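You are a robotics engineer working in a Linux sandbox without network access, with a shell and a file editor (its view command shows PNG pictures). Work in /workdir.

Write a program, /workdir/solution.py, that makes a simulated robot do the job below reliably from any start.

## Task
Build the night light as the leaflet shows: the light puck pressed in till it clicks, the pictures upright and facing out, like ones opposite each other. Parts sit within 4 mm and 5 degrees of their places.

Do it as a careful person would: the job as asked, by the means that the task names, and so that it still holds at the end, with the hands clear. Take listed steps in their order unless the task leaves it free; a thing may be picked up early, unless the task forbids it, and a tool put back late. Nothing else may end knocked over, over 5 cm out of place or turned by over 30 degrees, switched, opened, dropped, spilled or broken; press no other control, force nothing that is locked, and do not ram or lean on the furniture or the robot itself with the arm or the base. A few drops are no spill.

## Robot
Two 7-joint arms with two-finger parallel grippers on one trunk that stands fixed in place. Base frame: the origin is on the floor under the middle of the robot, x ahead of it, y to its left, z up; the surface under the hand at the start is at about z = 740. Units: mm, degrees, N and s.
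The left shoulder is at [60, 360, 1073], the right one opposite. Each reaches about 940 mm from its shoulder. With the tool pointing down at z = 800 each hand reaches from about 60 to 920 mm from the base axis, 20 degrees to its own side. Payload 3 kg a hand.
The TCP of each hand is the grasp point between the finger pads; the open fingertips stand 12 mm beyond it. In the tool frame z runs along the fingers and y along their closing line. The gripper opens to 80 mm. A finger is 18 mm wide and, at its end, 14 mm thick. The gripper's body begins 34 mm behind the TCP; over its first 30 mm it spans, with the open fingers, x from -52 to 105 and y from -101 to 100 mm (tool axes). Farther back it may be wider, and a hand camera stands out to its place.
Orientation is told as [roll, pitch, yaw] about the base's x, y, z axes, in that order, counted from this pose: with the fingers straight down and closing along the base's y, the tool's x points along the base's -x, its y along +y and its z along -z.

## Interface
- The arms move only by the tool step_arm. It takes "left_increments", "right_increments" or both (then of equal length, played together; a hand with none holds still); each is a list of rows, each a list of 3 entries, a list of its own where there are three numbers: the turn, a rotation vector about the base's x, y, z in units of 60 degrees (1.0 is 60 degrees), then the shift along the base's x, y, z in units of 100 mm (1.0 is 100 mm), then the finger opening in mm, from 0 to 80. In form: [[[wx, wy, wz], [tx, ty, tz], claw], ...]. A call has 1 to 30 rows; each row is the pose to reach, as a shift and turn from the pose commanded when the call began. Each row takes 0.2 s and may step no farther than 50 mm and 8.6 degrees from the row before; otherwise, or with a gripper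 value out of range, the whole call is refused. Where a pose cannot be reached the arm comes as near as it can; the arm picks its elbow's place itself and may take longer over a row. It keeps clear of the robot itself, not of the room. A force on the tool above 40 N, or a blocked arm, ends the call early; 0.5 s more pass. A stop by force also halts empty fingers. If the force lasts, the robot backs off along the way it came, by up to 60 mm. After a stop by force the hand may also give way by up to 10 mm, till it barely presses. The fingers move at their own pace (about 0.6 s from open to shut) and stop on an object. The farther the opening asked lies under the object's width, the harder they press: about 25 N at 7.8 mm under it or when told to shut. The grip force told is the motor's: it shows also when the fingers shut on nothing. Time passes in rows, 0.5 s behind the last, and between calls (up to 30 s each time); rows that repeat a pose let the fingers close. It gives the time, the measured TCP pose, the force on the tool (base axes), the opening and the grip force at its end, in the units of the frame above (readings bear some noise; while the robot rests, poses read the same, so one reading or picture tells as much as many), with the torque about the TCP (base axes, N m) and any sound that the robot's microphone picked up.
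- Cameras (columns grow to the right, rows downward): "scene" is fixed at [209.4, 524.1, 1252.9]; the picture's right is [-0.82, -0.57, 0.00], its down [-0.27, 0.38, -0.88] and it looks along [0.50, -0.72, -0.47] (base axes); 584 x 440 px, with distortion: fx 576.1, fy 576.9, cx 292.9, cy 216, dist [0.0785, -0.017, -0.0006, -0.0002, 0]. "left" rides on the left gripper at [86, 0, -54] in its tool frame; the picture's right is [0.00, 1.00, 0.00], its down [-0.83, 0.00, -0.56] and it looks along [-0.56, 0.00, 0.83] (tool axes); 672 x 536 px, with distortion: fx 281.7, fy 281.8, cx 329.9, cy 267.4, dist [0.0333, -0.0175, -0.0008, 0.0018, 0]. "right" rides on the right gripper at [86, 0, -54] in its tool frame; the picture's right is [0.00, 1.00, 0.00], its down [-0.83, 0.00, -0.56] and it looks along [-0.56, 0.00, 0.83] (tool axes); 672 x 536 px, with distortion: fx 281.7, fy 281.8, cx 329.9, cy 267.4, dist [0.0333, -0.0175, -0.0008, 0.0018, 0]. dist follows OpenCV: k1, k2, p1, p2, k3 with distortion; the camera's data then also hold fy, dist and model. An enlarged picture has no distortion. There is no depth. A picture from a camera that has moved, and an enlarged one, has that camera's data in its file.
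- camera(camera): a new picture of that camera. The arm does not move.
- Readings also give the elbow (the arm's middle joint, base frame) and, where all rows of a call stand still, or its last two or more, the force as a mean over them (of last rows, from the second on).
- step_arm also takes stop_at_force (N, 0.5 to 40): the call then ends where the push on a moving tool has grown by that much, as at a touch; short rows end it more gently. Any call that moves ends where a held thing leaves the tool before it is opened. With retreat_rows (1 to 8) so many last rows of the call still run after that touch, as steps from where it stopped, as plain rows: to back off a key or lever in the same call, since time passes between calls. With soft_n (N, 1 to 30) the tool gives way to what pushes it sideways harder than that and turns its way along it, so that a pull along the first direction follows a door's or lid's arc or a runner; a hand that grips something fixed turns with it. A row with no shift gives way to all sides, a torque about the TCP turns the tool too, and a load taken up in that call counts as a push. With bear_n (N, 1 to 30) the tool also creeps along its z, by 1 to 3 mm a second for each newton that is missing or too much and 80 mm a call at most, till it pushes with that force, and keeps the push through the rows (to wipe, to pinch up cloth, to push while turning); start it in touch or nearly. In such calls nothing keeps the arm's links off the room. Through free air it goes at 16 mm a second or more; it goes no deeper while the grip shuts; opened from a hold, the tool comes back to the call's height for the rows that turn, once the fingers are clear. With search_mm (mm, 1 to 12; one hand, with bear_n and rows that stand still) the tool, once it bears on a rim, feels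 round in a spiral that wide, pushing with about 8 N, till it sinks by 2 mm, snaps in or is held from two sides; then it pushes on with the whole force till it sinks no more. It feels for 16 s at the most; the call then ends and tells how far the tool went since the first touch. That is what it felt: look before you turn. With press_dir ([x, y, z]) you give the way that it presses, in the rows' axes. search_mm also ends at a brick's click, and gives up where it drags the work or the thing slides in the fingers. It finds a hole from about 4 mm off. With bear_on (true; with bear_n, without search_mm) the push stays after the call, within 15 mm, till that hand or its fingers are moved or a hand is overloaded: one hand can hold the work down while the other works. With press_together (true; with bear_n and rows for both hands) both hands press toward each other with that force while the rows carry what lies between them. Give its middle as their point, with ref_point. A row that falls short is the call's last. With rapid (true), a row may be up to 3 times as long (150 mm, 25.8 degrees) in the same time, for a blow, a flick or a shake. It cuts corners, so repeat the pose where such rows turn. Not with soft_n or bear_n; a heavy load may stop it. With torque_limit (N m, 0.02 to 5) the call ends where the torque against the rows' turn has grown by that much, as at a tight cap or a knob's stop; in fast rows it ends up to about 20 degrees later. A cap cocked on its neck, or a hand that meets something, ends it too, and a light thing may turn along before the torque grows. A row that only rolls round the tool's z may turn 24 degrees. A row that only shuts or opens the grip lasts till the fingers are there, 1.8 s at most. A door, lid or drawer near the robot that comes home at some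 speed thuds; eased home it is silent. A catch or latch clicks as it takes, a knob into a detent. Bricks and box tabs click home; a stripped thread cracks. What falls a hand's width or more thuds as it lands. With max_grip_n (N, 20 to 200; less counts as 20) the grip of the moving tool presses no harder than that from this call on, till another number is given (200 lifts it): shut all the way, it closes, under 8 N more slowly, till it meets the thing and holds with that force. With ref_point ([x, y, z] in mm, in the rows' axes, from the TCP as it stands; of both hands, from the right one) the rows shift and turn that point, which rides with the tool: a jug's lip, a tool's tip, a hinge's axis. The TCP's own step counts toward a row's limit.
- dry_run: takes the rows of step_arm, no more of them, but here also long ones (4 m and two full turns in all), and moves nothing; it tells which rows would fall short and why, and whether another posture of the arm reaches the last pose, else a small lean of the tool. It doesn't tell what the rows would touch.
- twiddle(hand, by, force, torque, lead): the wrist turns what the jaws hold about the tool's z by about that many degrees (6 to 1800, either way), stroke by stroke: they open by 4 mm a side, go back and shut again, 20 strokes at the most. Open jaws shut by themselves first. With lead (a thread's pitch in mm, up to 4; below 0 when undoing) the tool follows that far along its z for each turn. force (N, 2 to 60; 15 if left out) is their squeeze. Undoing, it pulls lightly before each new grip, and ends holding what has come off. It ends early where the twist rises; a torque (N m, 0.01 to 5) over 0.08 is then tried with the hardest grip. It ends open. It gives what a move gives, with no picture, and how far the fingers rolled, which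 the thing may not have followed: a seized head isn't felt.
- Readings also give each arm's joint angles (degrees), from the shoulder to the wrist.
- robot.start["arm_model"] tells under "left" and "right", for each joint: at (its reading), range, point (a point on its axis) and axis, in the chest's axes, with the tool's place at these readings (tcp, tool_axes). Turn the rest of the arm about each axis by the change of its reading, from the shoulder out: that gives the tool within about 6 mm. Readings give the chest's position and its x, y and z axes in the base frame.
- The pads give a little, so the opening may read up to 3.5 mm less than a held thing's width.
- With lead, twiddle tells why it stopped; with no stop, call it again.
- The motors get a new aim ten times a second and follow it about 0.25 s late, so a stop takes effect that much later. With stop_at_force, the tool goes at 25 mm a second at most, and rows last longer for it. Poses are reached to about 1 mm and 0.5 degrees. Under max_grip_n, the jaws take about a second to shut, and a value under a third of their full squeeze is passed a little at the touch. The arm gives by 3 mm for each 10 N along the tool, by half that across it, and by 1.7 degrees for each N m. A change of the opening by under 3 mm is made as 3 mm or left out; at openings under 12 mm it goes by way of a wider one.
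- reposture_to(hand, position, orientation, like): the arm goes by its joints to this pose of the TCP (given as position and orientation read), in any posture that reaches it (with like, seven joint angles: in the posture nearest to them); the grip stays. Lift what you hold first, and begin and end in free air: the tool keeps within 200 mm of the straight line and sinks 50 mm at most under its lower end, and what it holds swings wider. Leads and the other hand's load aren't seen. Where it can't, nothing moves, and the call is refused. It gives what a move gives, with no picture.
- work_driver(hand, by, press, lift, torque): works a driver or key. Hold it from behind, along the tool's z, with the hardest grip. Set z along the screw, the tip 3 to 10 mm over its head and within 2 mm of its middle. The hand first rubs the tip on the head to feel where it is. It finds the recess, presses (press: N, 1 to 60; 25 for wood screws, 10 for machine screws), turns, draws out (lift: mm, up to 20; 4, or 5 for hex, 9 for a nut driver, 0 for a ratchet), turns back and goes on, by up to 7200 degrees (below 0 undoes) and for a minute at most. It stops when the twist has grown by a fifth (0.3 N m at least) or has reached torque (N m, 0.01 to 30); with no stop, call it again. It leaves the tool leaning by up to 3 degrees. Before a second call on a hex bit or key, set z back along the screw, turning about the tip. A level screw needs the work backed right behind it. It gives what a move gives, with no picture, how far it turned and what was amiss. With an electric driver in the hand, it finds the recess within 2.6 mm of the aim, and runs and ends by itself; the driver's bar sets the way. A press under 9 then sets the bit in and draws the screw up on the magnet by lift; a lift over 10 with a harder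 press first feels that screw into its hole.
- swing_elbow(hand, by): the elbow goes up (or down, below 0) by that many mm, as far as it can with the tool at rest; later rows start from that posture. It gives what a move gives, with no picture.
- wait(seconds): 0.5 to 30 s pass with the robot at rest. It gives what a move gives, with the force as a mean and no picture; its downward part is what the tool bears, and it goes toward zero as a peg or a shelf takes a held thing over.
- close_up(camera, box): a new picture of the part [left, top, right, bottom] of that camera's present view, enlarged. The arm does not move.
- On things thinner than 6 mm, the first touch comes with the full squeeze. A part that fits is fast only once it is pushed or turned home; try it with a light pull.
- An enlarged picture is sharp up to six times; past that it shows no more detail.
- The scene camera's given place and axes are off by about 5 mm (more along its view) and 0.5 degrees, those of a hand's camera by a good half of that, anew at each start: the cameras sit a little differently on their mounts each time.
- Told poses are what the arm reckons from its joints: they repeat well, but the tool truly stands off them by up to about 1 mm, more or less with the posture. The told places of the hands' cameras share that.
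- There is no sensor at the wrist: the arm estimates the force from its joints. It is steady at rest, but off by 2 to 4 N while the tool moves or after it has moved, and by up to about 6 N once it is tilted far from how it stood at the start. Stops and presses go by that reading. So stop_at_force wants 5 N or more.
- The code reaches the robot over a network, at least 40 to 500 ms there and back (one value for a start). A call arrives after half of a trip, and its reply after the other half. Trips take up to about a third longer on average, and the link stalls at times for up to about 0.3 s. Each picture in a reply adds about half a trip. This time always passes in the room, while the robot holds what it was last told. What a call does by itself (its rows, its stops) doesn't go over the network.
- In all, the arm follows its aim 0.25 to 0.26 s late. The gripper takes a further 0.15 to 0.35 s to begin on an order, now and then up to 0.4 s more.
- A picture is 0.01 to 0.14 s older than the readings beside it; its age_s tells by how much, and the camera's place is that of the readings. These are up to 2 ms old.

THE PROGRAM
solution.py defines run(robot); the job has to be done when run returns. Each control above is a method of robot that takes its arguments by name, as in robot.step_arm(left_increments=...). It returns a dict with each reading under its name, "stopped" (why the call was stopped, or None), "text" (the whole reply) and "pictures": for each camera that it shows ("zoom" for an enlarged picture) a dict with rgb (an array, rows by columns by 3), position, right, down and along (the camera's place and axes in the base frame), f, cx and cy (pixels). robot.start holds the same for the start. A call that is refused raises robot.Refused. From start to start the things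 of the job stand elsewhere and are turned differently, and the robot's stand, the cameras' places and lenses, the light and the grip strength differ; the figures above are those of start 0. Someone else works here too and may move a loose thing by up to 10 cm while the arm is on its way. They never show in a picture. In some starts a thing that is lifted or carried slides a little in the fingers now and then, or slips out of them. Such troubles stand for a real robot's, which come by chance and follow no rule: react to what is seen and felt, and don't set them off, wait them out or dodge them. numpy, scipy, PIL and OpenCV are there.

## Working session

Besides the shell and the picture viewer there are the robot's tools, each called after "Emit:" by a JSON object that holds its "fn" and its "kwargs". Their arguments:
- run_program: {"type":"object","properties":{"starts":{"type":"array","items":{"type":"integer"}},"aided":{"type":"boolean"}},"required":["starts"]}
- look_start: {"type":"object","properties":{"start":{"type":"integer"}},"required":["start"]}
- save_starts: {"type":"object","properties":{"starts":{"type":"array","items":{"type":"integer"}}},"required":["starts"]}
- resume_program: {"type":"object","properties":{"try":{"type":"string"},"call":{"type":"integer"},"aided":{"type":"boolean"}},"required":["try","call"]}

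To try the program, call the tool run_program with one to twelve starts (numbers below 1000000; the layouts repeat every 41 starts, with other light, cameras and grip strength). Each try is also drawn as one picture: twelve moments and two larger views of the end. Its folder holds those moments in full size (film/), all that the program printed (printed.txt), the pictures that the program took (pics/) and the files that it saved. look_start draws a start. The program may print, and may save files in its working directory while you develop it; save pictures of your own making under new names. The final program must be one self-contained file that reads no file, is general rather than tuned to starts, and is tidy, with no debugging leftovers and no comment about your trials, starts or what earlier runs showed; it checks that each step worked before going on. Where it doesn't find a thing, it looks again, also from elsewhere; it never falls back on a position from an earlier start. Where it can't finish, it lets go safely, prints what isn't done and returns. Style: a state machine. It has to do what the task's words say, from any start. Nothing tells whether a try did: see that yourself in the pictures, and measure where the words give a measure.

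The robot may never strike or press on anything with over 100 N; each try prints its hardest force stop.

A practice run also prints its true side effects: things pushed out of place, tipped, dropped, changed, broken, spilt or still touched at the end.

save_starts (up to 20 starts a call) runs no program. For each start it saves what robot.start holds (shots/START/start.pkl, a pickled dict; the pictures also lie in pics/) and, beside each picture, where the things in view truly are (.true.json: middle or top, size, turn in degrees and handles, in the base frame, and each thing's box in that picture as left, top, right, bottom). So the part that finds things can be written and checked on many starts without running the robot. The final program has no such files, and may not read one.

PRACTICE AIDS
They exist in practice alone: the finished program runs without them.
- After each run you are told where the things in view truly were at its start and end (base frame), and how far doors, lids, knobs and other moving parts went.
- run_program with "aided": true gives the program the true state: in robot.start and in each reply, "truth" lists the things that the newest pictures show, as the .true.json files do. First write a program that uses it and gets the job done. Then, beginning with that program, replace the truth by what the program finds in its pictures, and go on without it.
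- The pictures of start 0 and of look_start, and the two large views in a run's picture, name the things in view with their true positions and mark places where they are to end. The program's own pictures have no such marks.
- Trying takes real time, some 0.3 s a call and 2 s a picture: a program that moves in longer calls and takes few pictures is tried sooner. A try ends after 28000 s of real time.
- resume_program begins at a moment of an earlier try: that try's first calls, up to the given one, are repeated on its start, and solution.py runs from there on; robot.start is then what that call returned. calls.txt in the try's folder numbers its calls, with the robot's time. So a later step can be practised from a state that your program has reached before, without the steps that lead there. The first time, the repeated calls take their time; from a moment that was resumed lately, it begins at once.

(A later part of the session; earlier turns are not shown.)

View /tmp/m.png

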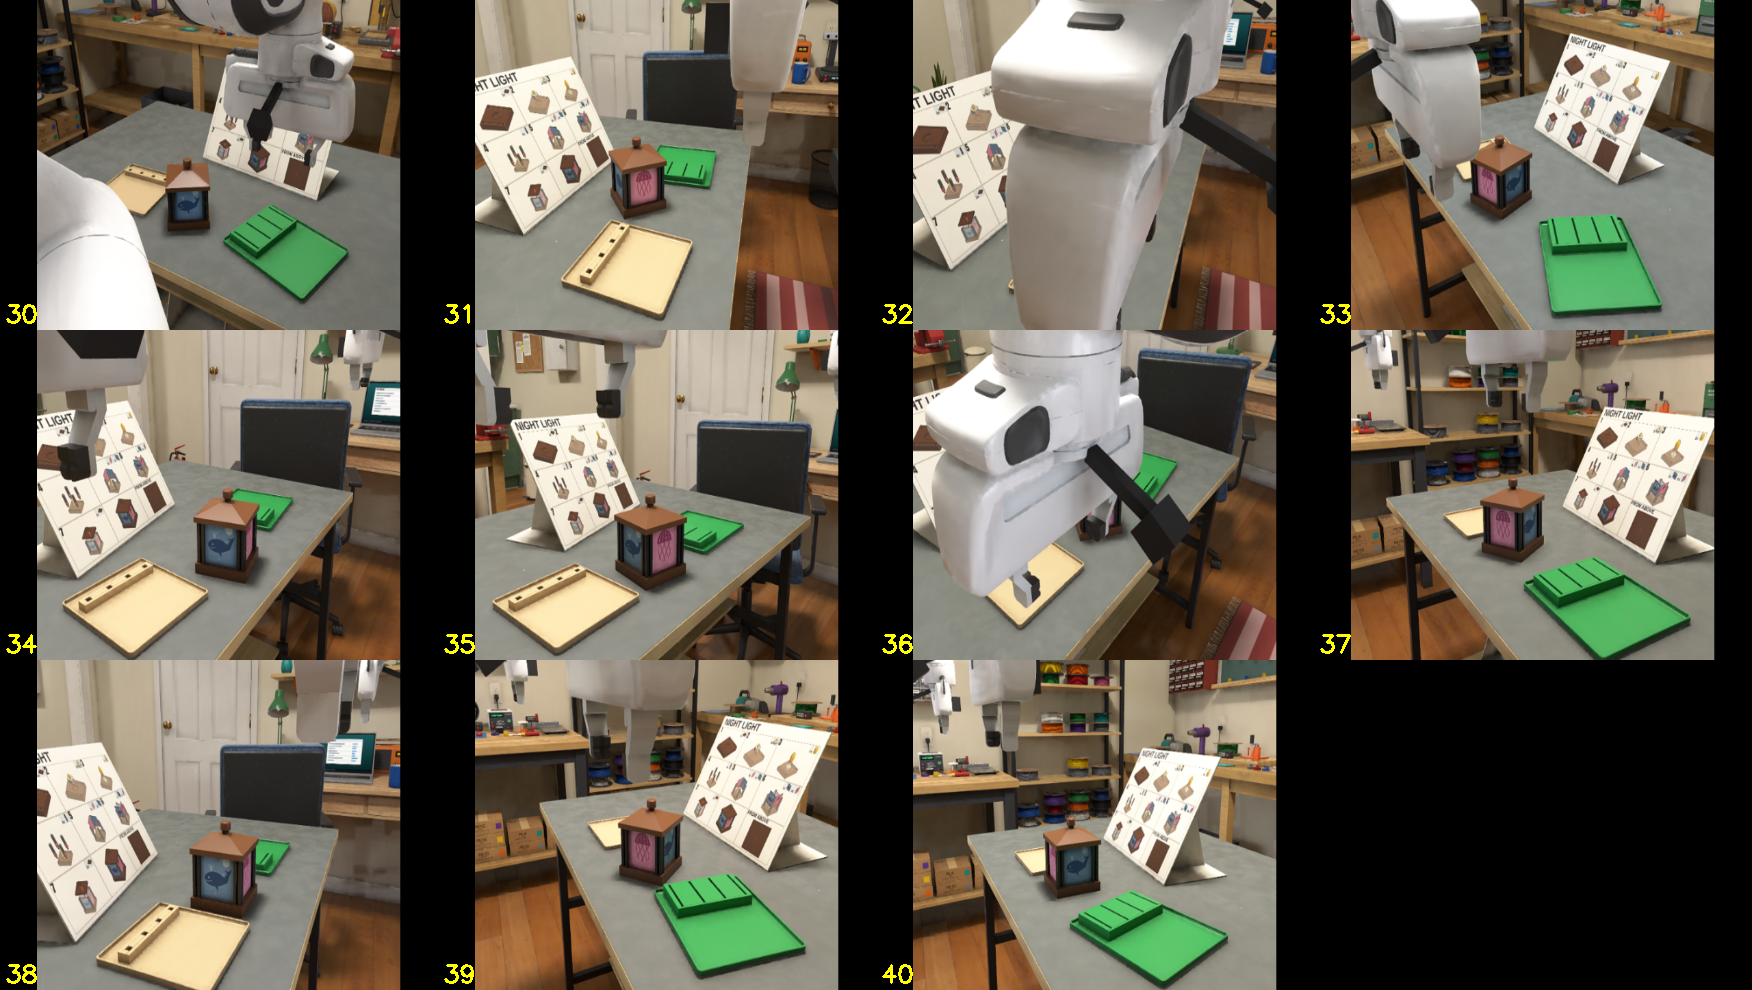

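```bash
cd /workdir && cmp solution.py dev/solution_v7_clean.py && echo same && wc -l solution.py && ls runs | tail -15 && ls src
```

```text
same
1611 solution.py
049_start4159
049_start4163
049_start4224
049_start4232
050_start30
050_start31
050_start32
050_start33
050_start34
050_start35
050_start36
050_start37
050_start38
050_start39
050_start40
10_geometry.py
20_shapes.py
30_vision.py
40_finding.py
50_hand.py
60_job.py
```

```bash
cd /workdir && d=$(ls -d runs/050*33* 2>/dev/null | head -1); echo $d; ls $d; cat $d/printed.txt; grep -n -i -E "stop|short|block" $d/calls.txt | head -20
```

```text
runs/050_start33
calls.txt
film
film.png
pics
printed.txt
solution.py
CARRY: the left hand was stopped on its way
CARRY: the left hand was stopped on its way
The night light is built.
```

```bash
cd /workdir && cat runs/050_start33/calls.txt | cut -c1-220 | head -150
```

```text
1 1.2 s step_arm
2 1.2 s camera
3 2.5 s step_arm
4 2.6 s camera
5 2.8 s camera
6 2.8 s camera
7 12.7 s step_arm
8 16.2 s step_arm
9 17.0 s step_arm
10 17.0 s close_up
11 18.7 s step_arm
12 19.7 s step_arm
13 19.7 s close_up
14 22.8 s step_arm
15 25.2 s step_arm
16 29.7 s step_arm
17 30.7 s step_arm
18 32.3 s step_arm
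19 33.4 s step_arm
20 35.0 s step_arm
21 35.0 s close_up
22 36.1 s step_arm
23 39.8 s step_arm
24 42.6 s step_arm
25 43.6 s step_arm
26 43.6 s close_up
27 45.5 s step_arm
28 46.2 s step_arm
29 47.0 s step_arm
30 48.0 s step_arm
31 48.9 s step_arm
32 49.0 s close_up
33 50.8 s step_arm
34 51.5 s step_arm
35 52.5 s step_arm
36 53.4 s step_arm
37 55.5 s step_arm
38 56.9 s step_arm
39 58.1 s step_arm
40 59.8 s step_arm
41 61.0 s step_arm
42 61.0 s close_up
43 61.2 s close_up
44 62.3 s step_arm
45 63.2 s step_arm
46 63.3 s close_up
47 63.5 s close_up
48 64.4 s step_arm
49 65.3 s step_arm
50 67.3 s step_arm
51 69.4 s step_arm
52 70.9 s step_arm
53 71.7 s step_arm
54 72.4 s step_arm
55 74.2 s step_arm
56 75.1 s step_arm
57 76.1 s step_arm
58 77.0 s step_arm
59 78.2 s step_arm
60 79.3 s step_arm
61 81.0 s step_arm
62 81.8 s step_arm
63 84.7 s step_arm
64 89.3 s step_arm
65 90.4 s step_arm
66 91.1 s step_arm
67 91.2 s close_up
68 91.3 s close_up
69 94.1 s step_arm
70 95.0 s step_arm
71 95.8 s step_arm
72 95.8 s close_up
73 98.8 s step_arm
74 99.6 s step_arm
75 101.7 s step_arm
76 103.1 s step_arm
77 104.4 s step_arm
78 105.8 s step_arm
79 109.9 s step_arm
80 111.3 s step_arm
81 112.4 s step_arm
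82 114.6 s step_arm
83 117.6 s step_arm
84 117.6 s camera
85 117.7 s camera
86 127.5 s step_arm
87 129.7 s step_arm
88 130.6 s step_arm
89 132.6 s step_arm
90 133.6 s step_arm
91 133.7 s close_up
92 133.9 s close_up
93 135.5 s step_arm
94 135.6 s close_up
95 135.7 s close_up
96 136.6 s step_arm
97 137.6 s step_arm
98 139.5 s step_arm
99 140.6 s step_arm
100 142.8 s step_arm
101 144.2 s step_arm
102 145.7 s step_arm
103 147.4 s step_arm
104 148.2 s step_arm
105 148.2 s close_up
106 148.5 s close_up
107 151.1 s step_arm
108 151.2 s close_up
109 153.9 s step_arm
110 154.7 s step_arm
111 155.4 s step_arm
112 156.3 s step_arm
113 156.4 s close_up
114 159.1 s step_arm
115 159.8 s step_arm
116 160.8 s step_arm
117 162.9 s step_arm
118 164.3 s step_arm
119 165.7 s step_arm
120 166.7 s step_arm
121 168.1 s step_arm
122 170.9 s step_arm
123 173.8 s step_arm
124 173.8 s camera
125 173.9 s camera
126 181.0 s step_arm
127 183.3 s step_arm
128 184.3 s step_arm
129 188.8 s step_arm
130 190.0 s step_arm
131 191.3 s step_arm
132 191.3 s close_up
133 191.5 s close_up
134 193.3 s step_arm
135 194.2 s step_arm
136 194.2 s close_up
137 194.4 s close_up
138 195.4 s step_arm
139 197.3 s step_arm
140 198.3 s step_arm
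141 200.5 s step_arm
142 202.0 s step_arm
143 203.4 s step_arm
144 205.2 s step_arm
145 206.0 s step_arm
146 206.1 s close_up
147 206.3 s close_up
148 209.1 s step_arm
149 209.2 s close_up
150 211.3 s step_arm
```

```bash
cd /workdir && cat src/50_hand.py
```

```text
# ---------------------------------------------------------------------------
# One arm with its gripper and camera
# ---------------------------------------------------------------------------

class Trouble(Exception):
    """A step did not go as it should."""


class Hand:
    ROW_TURN, ROWS_PER_CALL = 7.5, 20
    GIVE = 0.35     # how far the arm yields to a newton
    FLANGE, WRIST_OFFSET, ARM_LENGTH = 207.0, 88.0, 719.0

    def __init__(self, robot, side):
        self.robot, self.side = robot, side
        self.sign = 1 if side == "left" else -1
        self.shoulder = np.array([60.0, 360.0 * self.sign, 1073.0])
        self.rest = tool_pose((420, 400 * self.sign, 1060))
        self.roll_range = robot.start["arm_model"][side]["range"][6]
        self.sounds = ""
        self.read(robot.start)
        self.claw = 80.0
        self.load = None
        picture = robot.start["pictures"][side]
        told = pose(picture["position"])
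        axes = np.column_stack([picture[axis] for axis in ("right", "down", "along")])
        told[:3, :3] = Rotation.from_matrix(axes).as_matrix()
        self.mount = inverse(self.tool) @ told
        self.lens = View(picture, self.mount)
        self.white = None
        self.dazzled = False    # its camera is too overexposed to show the parts

    def read(self, reply):
        turn = Rotation.from_euler("xyz", reply[self.side + "_orientation"], degrees=True)
        self.tool = pose(reply[self.side + "_position"], turn.as_rotvec(degrees=True)) @ FINGERS_DOWN
        self.aim = self.tool
        self.opening = reply[self.side + "_opening"]
        self.twisted = abs(reply[self.side + "_joint angles"][4]) > 100
        self.sounds += reply.get("heard") or ""

    @property
    def resting(self):
        return distance(self.tool, self.rest) < 20

    def shapes(self, tool=None, opening=None):
        tool = self.tool if tool is None else tool
        return [(gripper_shape(round(self.opening if opening is None else opening)), tool), (CAMERA_AND_WRIST, tool)]

    def unwrapped_yaw(self, tool):
        middle = self.sign * np.mean(self.roll_range) + bearing(tool[:3, 3] - self.shoulder)
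        return middle + wrap(tool_yaw(tool) - middle)

    def stretch(self, tool):
        """How far the wrist is from the shoulder at this pose."""
        x, y, z = place(inverse(tool), self.shoulder)
        return math.hypot(math.hypot(x, y) - self.WRIST_OFFSET, z + self.FLANGE)

    def reaches(self, tool, spare=10.0):
        """Whether the arm is long enough for the pose, and its last joint turns far enough."""
        roll = self.sign * (self.unwrapped_yaw(tool) - bearing(tool[:3, 3] - self.shoulder))
        roll_left = min(roll - self.roll_range[0], self.roll_range[1] - roll)
        return self.stretch(tool) < self.ARM_LENGTH - spare and roll_left > 7 + spare / 2

    def works_at(self, tool, spare=2.0):
        """Whether the hand reaches the pose, and can come down to it from above."""
        return self.reaches(tool, spare) and self.reaches(lifted(tool, 120), spare)

    def awkwardness(self, tool, axis=UP):
        """Grows as the fingers leave this axis and as the hand turns from its easiest heading."""
        return 20 * slant_of(tool, axis) + abs(wrap(tool_yaw(tool) - (-20 if self.side == "left" else 60)))

    def aimed(self, point, span, yaw, pitch):
        """The tool pose, turned like this, from which the camera looks at the point from so far away."""
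        tool = tool_pose((0, 0, 0), yaw, pitch)
        return shifted(tool, point - place(tool @ self.mount, (0, 0, span)))

    def path(self, goal, pace):
        """Poses on the straight line to the goal, turning the way that the last joint allows."""
        first, last = self.unwrapped_yaw(self.aim), self.unwrapped_yaw(goal)
        start = self.aim.copy()
        start[:3, :3] = (pose(turn=(0, 0, last - first)) @ self.aim)[:3, :3]
        turning = math.hypot(last - first, angle(start, goal)) + 0.2 * min(abs(last - first), angle(start, goal))
        count = math.ceil(max(distance(start, goal) / pace, turning / self.ROW_TURN, 1))
        poses = []
        for share in np.arange(1, count + 1) / count:
            frame = between(start, goal, share)
            frame[:3, :3] = pose(turn=(0, 0, (first - last) * (1 - share)))[:3, :3] @ frame[:3, :3]
            poses.append(frame)
        return poses

    def rows(self, poses):
        rows = [[(turn_between(self.aim, frame) / 60).tolist(), ((frame - self.aim)[:3, 3] / 100).tolist(), self.claw]
                for frame in poses]
        return {self.side + "_increments": rows}

    def gets_to(self, tool):
        """Whether the joints allow a steeply slanted pose, which only the robot can tell."""
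        if slant_of(tool) < 30:
            return True
        poses = self.path(lifted(tool, 120), 40)[::-3][::-1] + [tool]
        return "would fall short" not in self.robot.dry_run(**self.rows(poses))["text"]

    def send(self, poses, **options):
        """Plays the poses in one call; returns whether it ended early."""
        reply = self.robot.step_arm(**self.rows(poses), **options)
        self.read(reply)
        stopped = bool(reply["stopped"]) or "out of reach" in reply["text"]
        if not stopped and distance(self.tool, poses[-1]) > 2:
            self.aim = poses[-1]
        if self.load is not None and self.opening < self.load - max(1.5, 0.25 * self.load):
            self.load = None
            raise Trouble(f"the {self.side} hand lost its part")
        return stopped

    def try_move(self, goal, pace=40.0, **options):
        """Goes straight to the goal; returns False where something stopped the hand."""
        for _ in range(12):
            poses = self.path(goal, pace)
            if self.send(poses[:self.ROWS_PER_CALL], **options):
                return False
            if len(poses) <= self.ROWS_PER_CALL:
                return True
        return False

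    def move(self, goal, pace=40.0):
        if not self.try_move(goal, pace):
            self.send([self.tool] * 4)
            raise Trouble(f"the {self.side} hand was stopped on its way")
        if distance(self.tool, goal) > 15 or angle(self.tool, goal) > 6:
            raise Trouble(f"the {self.side} hand fell short")

    def cross_to(self, goal):
        """Moves through free air; where turning on the way would overstretch the arm, it turns at the nearer end."""
        if max(map(self.stretch, self.path(goal, 40))) > self.ARM_LENGTH:
            near, far = sorted((self.tool, goal), key=lambda end: math.dist(end[:3, 3], self.shoulder))
            self.move(shifted(far, (near - far)[:3, 3]))
        self.move(goal)

    def unwind(self):
        """Takes an arm whose wrist has turned over back to its rest, by its joints."""
        self.try_move(lifted(self.tool, 60), 20)
        self.read(self.robot.reposture_to(hand=self.side, position=self.rest[:3, 3].tolist(), orientation=[0, 0, 0],
                                          like=list(self.robot.start[self.side + "_joint angles"])))

    def settle(self, goal, pace=40.0):
        """Moves, then takes out what the arm's readings say is left."""
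        self.move(goal, pace)
        for _ in range(3):
            if distance(self.tool, goal) < 0.8 and angle(self.tool, goal) < 0.5:
                break
            self.send([goal, goal])

    def feel(self, goal, force, pace):
        """Moves until the push has grown by this force; returns whether it got all the way."""
        return self.try_move(goal, pace, stop_at_force=force) and distance(self.tool, goal) < self.GIVE * force

    def rise_to(self, height, pace=40.0):
        if self.tool[2, 3] < height - 2:
            self.move(lifted(self.tool, height - self.tool[2, 3]), pace)

    def open(self, claw):
        self.load, self.claw = None, float(claw)
        if abs(self.opening - claw) > 1.5:
            self.send([self.tool] * 3)

    def grip(self, force):
        self.claw = 0.0
        self.send([self.tool] * 5, max_grip_n=force)

    def calibrate(self):
        """Takes the white from the table and the camera's true place from the finger pads that it sees."""
        picture = self.robot.camera(camera=self.side)["pictures"][self.side]
        if (picture["rgb"].min(axis=2) > 245).mean() > 0.4:
            self.white, self.dazzled = 255.0, True
            return
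        white = table_white(picture)
        view = View(picture, self.mount, white)
        pads, along_view = finger_pads(self.opening), self.mount.copy()
        frame = search([view], pads, np.eye(4), (7, 7, 12, 0, 0, 0), along_view, steps=21)
        frame, support = refine([view], pads, frame, (5, 5, 5, 0, 0, 1), along_view)
        if support > 0.6:
            self.mount = self.lens.frame = inverse(frame) @ self.mount
            self.white = white

    def look(self, points=None, others=()):
        """A view from the hand's camera, enlarged to these points if any are given."""
        if points is None:
            picture = self.robot.camera(camera=self.side)["pictures"][self.side]
        else:
            size = np.array(self.lens.rgb.shape[1::-1], float)
            pixels = np.clip(self.lens.project(place(inverse(self.tool), points)), 0, size)
            low, high = pixels.min(axis=0), pixels.max(axis=0)
            half = size / 2 * np.clip(((high - low) / size).max(), 1 / 6, 1)
            middle = np.clip((low + high) / 2, half, size - half)
            window = [int(value) for value in (*(middle - half), *(middle + half))]
            picture = self.robot.close_up(camera=self.side, box=window)["pictures"]["zoom"]
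        hands = [(gripper_shape(round(self.opening)), self.tool, 0.4)] + [(*solid, 3.0) for solid in others]
        return View(picture, self.tool @ self.mount, self.white, hands)
```

```bash
cd /workdir && sed -n 1,330p src/60_job.py
```

```text
# ---------------------------------------------------------------------------
# The parts
# ---------------------------------------------------------------------------

@dataclasses.dataclass(frozen=True)
class Kind:
    shape: Shape
    side: str           # the hand that fits it
    period: int         # turning it by this much about its z changes nothing; 0 for a round part
    grip_yaws: range    # ways to turn the hand for a grip
    grip_height: float  # of the TCP above its foot
    claw: float         # opening on the way to it
    width: float        # opening while it is held
    squeeze: float
    entry: float        # how far above its seat it first meets its mate

    @property
    def overhang(self):
        """How far it reaches above the TCP."""
        return self.shape.corners[:, 2].max() - self.grip_height


PUCK_KIND = Kind(PUCK, "left", 0, range(0, 360, 15), 31.5, 32, 12.5, 40, RECESS_DEPTH)
DIFFUSER_KIND = Kind(DIFFUSER, "left", 0, range(0, 360, 15), 28, 46, 28.5, 25, 16)
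POST_KIND = Kind(POST, "left", 90, range(0, 360, 90), 63, 30, 16, 40, TENON_LENGTH)
PANEL_KIND = Kind(PANEL, "right", 360, range(90, 360, 180), 63, 18, 3, 40, POST_LENGTH)
ROOF_KIND = Kind(ROOF, "right", 90, range(0, 360, 90), 45, 40, 20.7, 60, 7)

# How the parts that stand free show on a chart: the height, half sides or radius, and band of their outline.
OUTLINES = {PUCK_KIND: (TRAY_FLOOR + PUCK_TOP, 20, 10),
            DIFFUSER_KIND: (32, 16, 12),
            ROOF_KIND: (BASE_TOP, (56, 56), 12)}

# Seats, in the frame of the base. The panels go round it, each with its picture outward.
PUCK_SEAT = upright((0, 0, BASE_TOP - RECESS_DEPTH))
DIFFUSER_SEAT = shifted(PUCK_SEAT, (0, 0, PUCK_TOP))
POST_SEATS = [upright((x, y, BASE_TOP)) for x, y in HOLES]
PANEL_SEATS = [upright((0, 0, 0), yaw) @ upright((HOLE_OFFSET, 0, BASE_TOP), 180) for yaw in (0, -90, 180, 90)]
ROOF_SEAT = upright((0, 0, BASE_TOP + POST_LENGTH - ROOF_KIND.entry))

SQUARE_YAWS = np.arange(-45, 45, 2)
HALF_TURN = upright((0, 0, 0), 180)


@dataclasses.dataclass(eq=False)
class Thing:
    name: str
    shape: Shape
    frame: np.ndarray = None


@dataclasses.dataclass(eq=False)
class Part(Thing):
    kind: Kind = None
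    tray: Thing = None
    slot: np.ndarray = None     # in the frame of the tray, for a part that stands in a rack
    seat: np.ndarray = None     # in the frame of the base
    colour: str = None
    sought: bool = False        # a hand has gone for it, so it may have left its slot
    fitted: bool = False

    @property
    def unread(self):
        """Whether it is a panel whose picture has not been looked at yet."""
        return self.kind is PANEL_KIND and self.colour is None

    @property
    def tilted(self):
        return self.frame is not None and self.frame[2, 2] < 0.99

    @property
    def lying(self):
        return self.tilted and self.frame[2, 2] < 0.8

    @property
    def middle(self):
        return place(self.frame, self.shape.middle)

    def seatings(self, hold):
        """The tool poses, in the frame of the base, that put the part in its seat if it is held like this."""
        return [self.seat @ upright((0, 0, 0), yaw) @ inverse(hold) for yaw in range(0, 360, self.kind.period or 15)]


@dataclasses.dataclass(frozen=True)
class Handle:
    """A way to move the base."""
    thing: Thing        # what the fingers touch
    tool: np.ndarray    # the tool's pose, in the frame of the base
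    claw: float         # opening on the way to it
    width: float        # opening while it is held; 0 where the fingers only drag it, and so cannot turn it


def outline(shape, frame, margin):
    """Corners of a box round the shape."""
    return place(frame, box(*zip(shape.corners.min(axis=0) - margin, shape.corners.max(axis=0) + margin)))


def gap_between(one, one_frame, other, other_frame):
    into = inverse(other_frame) @ one_frame
    return min(other.gap(place(into, one.skin)), one.gap(place(inverse(into), other.skin)))


def workable(demands, base, spare):
    return all(any(hand.works_at(base @ tool, spare) for tool in tools) for hand, tools in demands)


def read_panel(view, frame, screens):
    """The colour of a panel, and whether the face that the view shows bears a figure."""
    y, z = np.meshgrid(np.arange(-30.0, 31), np.arange(22.0, 76))
    points = place(frame, np.stack([0 * y, y, z], axis=-1))
    rgb = view.sample(view.project(points))
    seen = view.sees(points.reshape(-1, 3), screens).reshape(y.shape)
    green = cv2.GaussianBlur(rgb[..., 1], (3, 3), 0.7)
    darker = green < 0.8 * ndimage.grey_closing(green, (25, 25))
    return max(("pink", "blue"), key=lambda colour: likeness(colour, rgb)[seen].sum()), darker[seen].mean() > 0.12


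# ---------------------------------------------------------------------------
# The job
# ---------------------------------------------------------------------------

class State(enum.Enum):
    SURVEY = enum.auto()
    SEEK = enum.auto()
    MAKE_ROOM = enum.auto()
    NEXT_PART = enum.auto()
    LOCATE = enum.auto()
    GRASP = enum.auto()
    CARRY = enum.auto()
    ALIGN = enum.auto()
    INSERT = enum.auto()
    PRESS = enum.auto()
    CHECK = enum.auto()
    PUT_BACK = enum.auto()
    GIVE_UP = enum.auto()
    WITHDRAW = enum.auto()
    DONE = enum.auto()


class Job:
    """The left hand fits the puck, the diffuser and the posts; then it watches the right hand fit the rest."""

    VISITS = 8      # to one state for one part, before the job is given up
    HANDLING = (State.GRASP, State.CARRY, State.ALIGN, State.INSERT, State.PRESS, State.CHECK, State.PUT_BACK)

    # Where the left and the right hand look over the table from: x, y and pitch.
    SURVEY_SPOTS = (((660, 130, 15), (660, -230, 15)),
                    ((700, 200, 0), (700, -130, 0)),
                    ((560, 260, 10), (560, -360, 10)))
    # The yaws and pitches from which a hand looks at one spot.
    SIDES = ((70, 0), (-20, 30), (-110, 0), (-20, 0), (25, -5), (-65, -5), (-20, -15))

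    def __init__(self, robot):
        self.robot = robot
        self.hands = {side: Hand(robot, side) for side in ("left", "right")}
        self.left, self.right = self.hands.values()
        self.base = Thing("base", BASE)
        beige, green = self.trays = Thing("beige tray", BEIGE_TRAY), Thing("green tray", GREEN_TRAY)
        stock = [("puck", PUCK_KIND, beige, None, PUCK_SEAT), ("diffuser", DIFFUSER_KIND, beige, None, DIFFUSER_SEAT),
                 *[("post", POST_KIND, beige, *spots) for spots in zip(POST_SLOTS, POST_SEATS)],
                 *[("panel", PANEL_KIND, green, *spots) for spots in zip(PANEL_SLOTS, PANEL_SEATS)],
                 ("roof", ROOF_KIND, green, None, ROOF_SEAT)]
        self.parts = [Part(name, kind.shape, None, kind, *rest) for name, kind, *rest in stock]
        self.table_edge = None
        self.hand, self.part = self.left, self.parts[0]
        self.grasp_pose = None      # of the tool, as it takes the part
        self.origin = None          # of the part, as it was taken
        self.hold = None            # of the part, in the tool frame
        self.seat = None            # of the part, once it is in its place
        self.last_touch = None      # where the part was last in the hand or under it
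        self.visits = collections.Counter()

    def run(self):
        """Each state is the method of its name, which returns the next state."""
        after_trouble = {State.GIVE_UP: State.WITHDRAW, State.WITHDRAW: State.DONE}
        state = State.SURVEY
        while state is not State.DONE:
            self.visits[state, self.part] += 1
            if self.visits[state, self.part] > self.VISITS:
                state = State.GIVE_UP
            try:
                state = getattr(self, state.name.lower())()
            except (Trouble, self.robot.Refused) as trouble:
                print(f"{state.name}: {trouble}")
                if state in self.HANDLING:
                    self.last_touch = self.hand.tool[:3, 3]
                state = after_trouble.get(state, State.SURVEY)
        missing = [part.name for part in self.parts if not part.fitted]
        print("Not fitted: " + ", ".join(missing) if missing else "The night light is built.")

    # What is where

    def other(self, hand):
        return self.right if hand is self.left else self.left

    @property
    def eye(self):
        """The hand that looks at the parts: the working one, unless its camera is dazzled."""
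        return self.other(self.hand) if self.hand.dazzled else self.hand

    def things(self, *but):
        return [each for each in (self.base, *self.trays, *self.parts) if each.frame is not None and each not in but]

    def screens(self, *but):
        return [(thing.shape, thing.frame, -0.3) for thing in self.things(*but)]

    def set_base(self, frame):
        """The base is at this pose, and with it all that is fitted to it."""
        self.base.frame = frame
        for part in self.parts:
            if part.fitted:
                part.frame = frame @ part.seat

    def set_tray(self, tray, frame):
        """The tray is at this pose, and with it the parts that still stand in its rack."""
        tray.frame = frame
        for part in self.parts:
            if part.tray is tray and part.slot is not None and not part.sought:
                part.frame = frame @ part.slot

    def look(self, hand, points=None):
        return hand.look(points, self.other(hand).shapes())

    def overview(self, hand):
        """A view of the table under the hand; for a dazzled hand, the other one comes over to take it."""
        if not hand.dazzled:
            return self.look(hand)
        eye, point = self.other(hand), (*hand.tool[:2, 3], TABLE_Z)
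        before = eye.tool
        self.park(hand)
        self.travel(eye, eye.aimed(point, 450, -70 * eye.sign, 0))
        view = self.look(eye)
        self.travel(eye, before)
        return view

    def fit_base(self, views, span):
        """Finds the base round where it is believed to be; returns the support."""
        frame, support = fit(views, BASE, self.base.frame, (span, span, 0, 0, 0, 2 + span / 4), (2, 2, 0.5, 0, 0, 2),
                             screens=self.screens(self.base))
        if support > 0.6:
            self.set_base(frame)
        return support

    def find_base(self, span):
        if self.fit_base([self.look(self.eye, outline(BASE, self.base.frame, span + 4))], span) <= 0.6:
            raise Trouble("the base is not where it was")

    def take_stock(self, views):
        """Finds the trays, the base and the parts still to come; returns what is missing."""
        for tray, colour, half in zip(self.trays, ("beige", "green"), ((100, 95), (100, 120))):
            frame, score = Chart(views, TRAY_RIM, colour).best(half, 10, np.arange(-60, 61, 2))
            if score < 0.4:
                return [tray]
            self.set_tray(tray, frame)
        if not self.spot_base(views):
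            return [self.base]
        table = Chart(views, 0, "grey").values[:, np.abs(Chart.Y[0] - self.base.frame[1, 3]) < 100].mean(axis=1)
        if self.table_edge is None:
            self.table_edge = Chart.X[np.argmax(ndimage.minimum_filter1d(table, 9, origin=-4) > 0.8), 0]
        held = self.part if self.hand.load else None
        loose = [part for part in self.parts if (part.slot is None or part.sought) and not part.fitted]
        return [part for part in loose if part is not held and not part.tilted and not self.spot(part, views)]

    def spot_base(self, views):
        before, begun = self.base.frame, self.parts[0].fitted
        allowed = Chart.within(before, 130, 130) if begun else True
        frame, score = Chart(views, BASE_TOP, "brown").best(
            (56, 56), 12, SQUARE_YAWS, allowed & ~Chart.within(self.trays[1].frame, 120, 140))
        if not begun:
            self.set_base(frame)
            return score > 0.5
        fits = []
        for guess in (before, upright(frame[:3, 3], yaw_of(before) + wrap(yaw_of(frame) - yaw_of(before), 90))):
            self.set_base(guess)
            fits.append((self.fit_base(views, 12), self.base.frame))
        support, frame = max(fits, key=lambda found: found[0])
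        self.set_base(frame if support > 0.6 and (distance(frame, before) > 4 or angle(frame, before) > 3) else before)
        return support > 0.6

    def spot(self, part, views):
        """Finds a part in its slot or its seat, or standing free in its tray or near where it was last seen."""
        guesses = [self.base.frame @ part.seat] if part.sought else []
        if part.slot is not None:
            guesses.append(part.tray.frame @ part.slot)
        if part.kind in OUTLINES:
            allowed = Chart.within(part.tray.frame, 100, 110)
            if part.frame is not None:
                allowed |= Chart.within(upright(part.frame[:3, 3]), 140, 140)
            if part.kind is ROOF_KIND:
                allowed &= ~Chart.within(self.base.frame, 70, 70)
            height, half, band = OUTLINES[part.kind]
            yaws = SQUARE_YAWS if part.kind.period else (0,)
            frame, score = Chart(views, height, part.shape.colour).best(half, band, yaws, allowed)
            if score > 0.45:
                guesses.append(lifted(frame, self.floor_at(frame)))
        turn, screens = 3 if part.kind.period else 0, self.screens(part)
        fits = [fit(views, part.shape, guess, (5, 5, 0, 0, 0, turn), (3, 3, 0.2, 0, 0, turn), screens=screens)
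                for guess in guesses]
        frame, support = max(fits, key=lambda found: found[1], default=(None, 0.0))
        if support > 0.5:
            part.frame = frame
        return support > 0.5

    def floor_at(self, frame):
        """How far above the table a thing stands at this spot."""
        for each in self.trays:
            if (np.abs(place(inverse(each.frame), frame[:3, 3])) < each.shape.corners.max(axis=0))[:2].all():
                return TRAY_FLOOR
        return 0.0

    def shows(self, part, tool):
        """The share of the part that other things leave in view of the camera, from this tool pose."""
        into = inverse(tool)
        screens = [(shape, into @ frame, margin) for shape, frame, margin in self.screens(part)]
        return self.eye.lens.sees(place(into @ part.frame, part.shape.skin), screens).mean()

    def sight(self, part, spans):
        """Looks closely for the part round where it is believed to stand; returns its pose and the view."""
        turn = 3 if part.kind.period or part.lying else 0
        level, best = inverse(part.frame) @ upright(part.frame[:3, 3]), (0.0, None, None)
        for span in spans:
            if best[0] < 0.8:
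                view = self.look(self.eye, outline(part.shape, part.frame, span + 3))
                frame, support = fit([view], part.shape, part.frame, (span, span, 0, 0, 0, turn),
                                     (3, 3, 0.2, 0, 0, turn), level, self.screens(part))
                best = max(best, (support, frame, view), key=lambda found: found[0])
        if best[0] < 0.55:
            raise Trouble(f"the {part.name} is not where it was")
        return best[1:]
```

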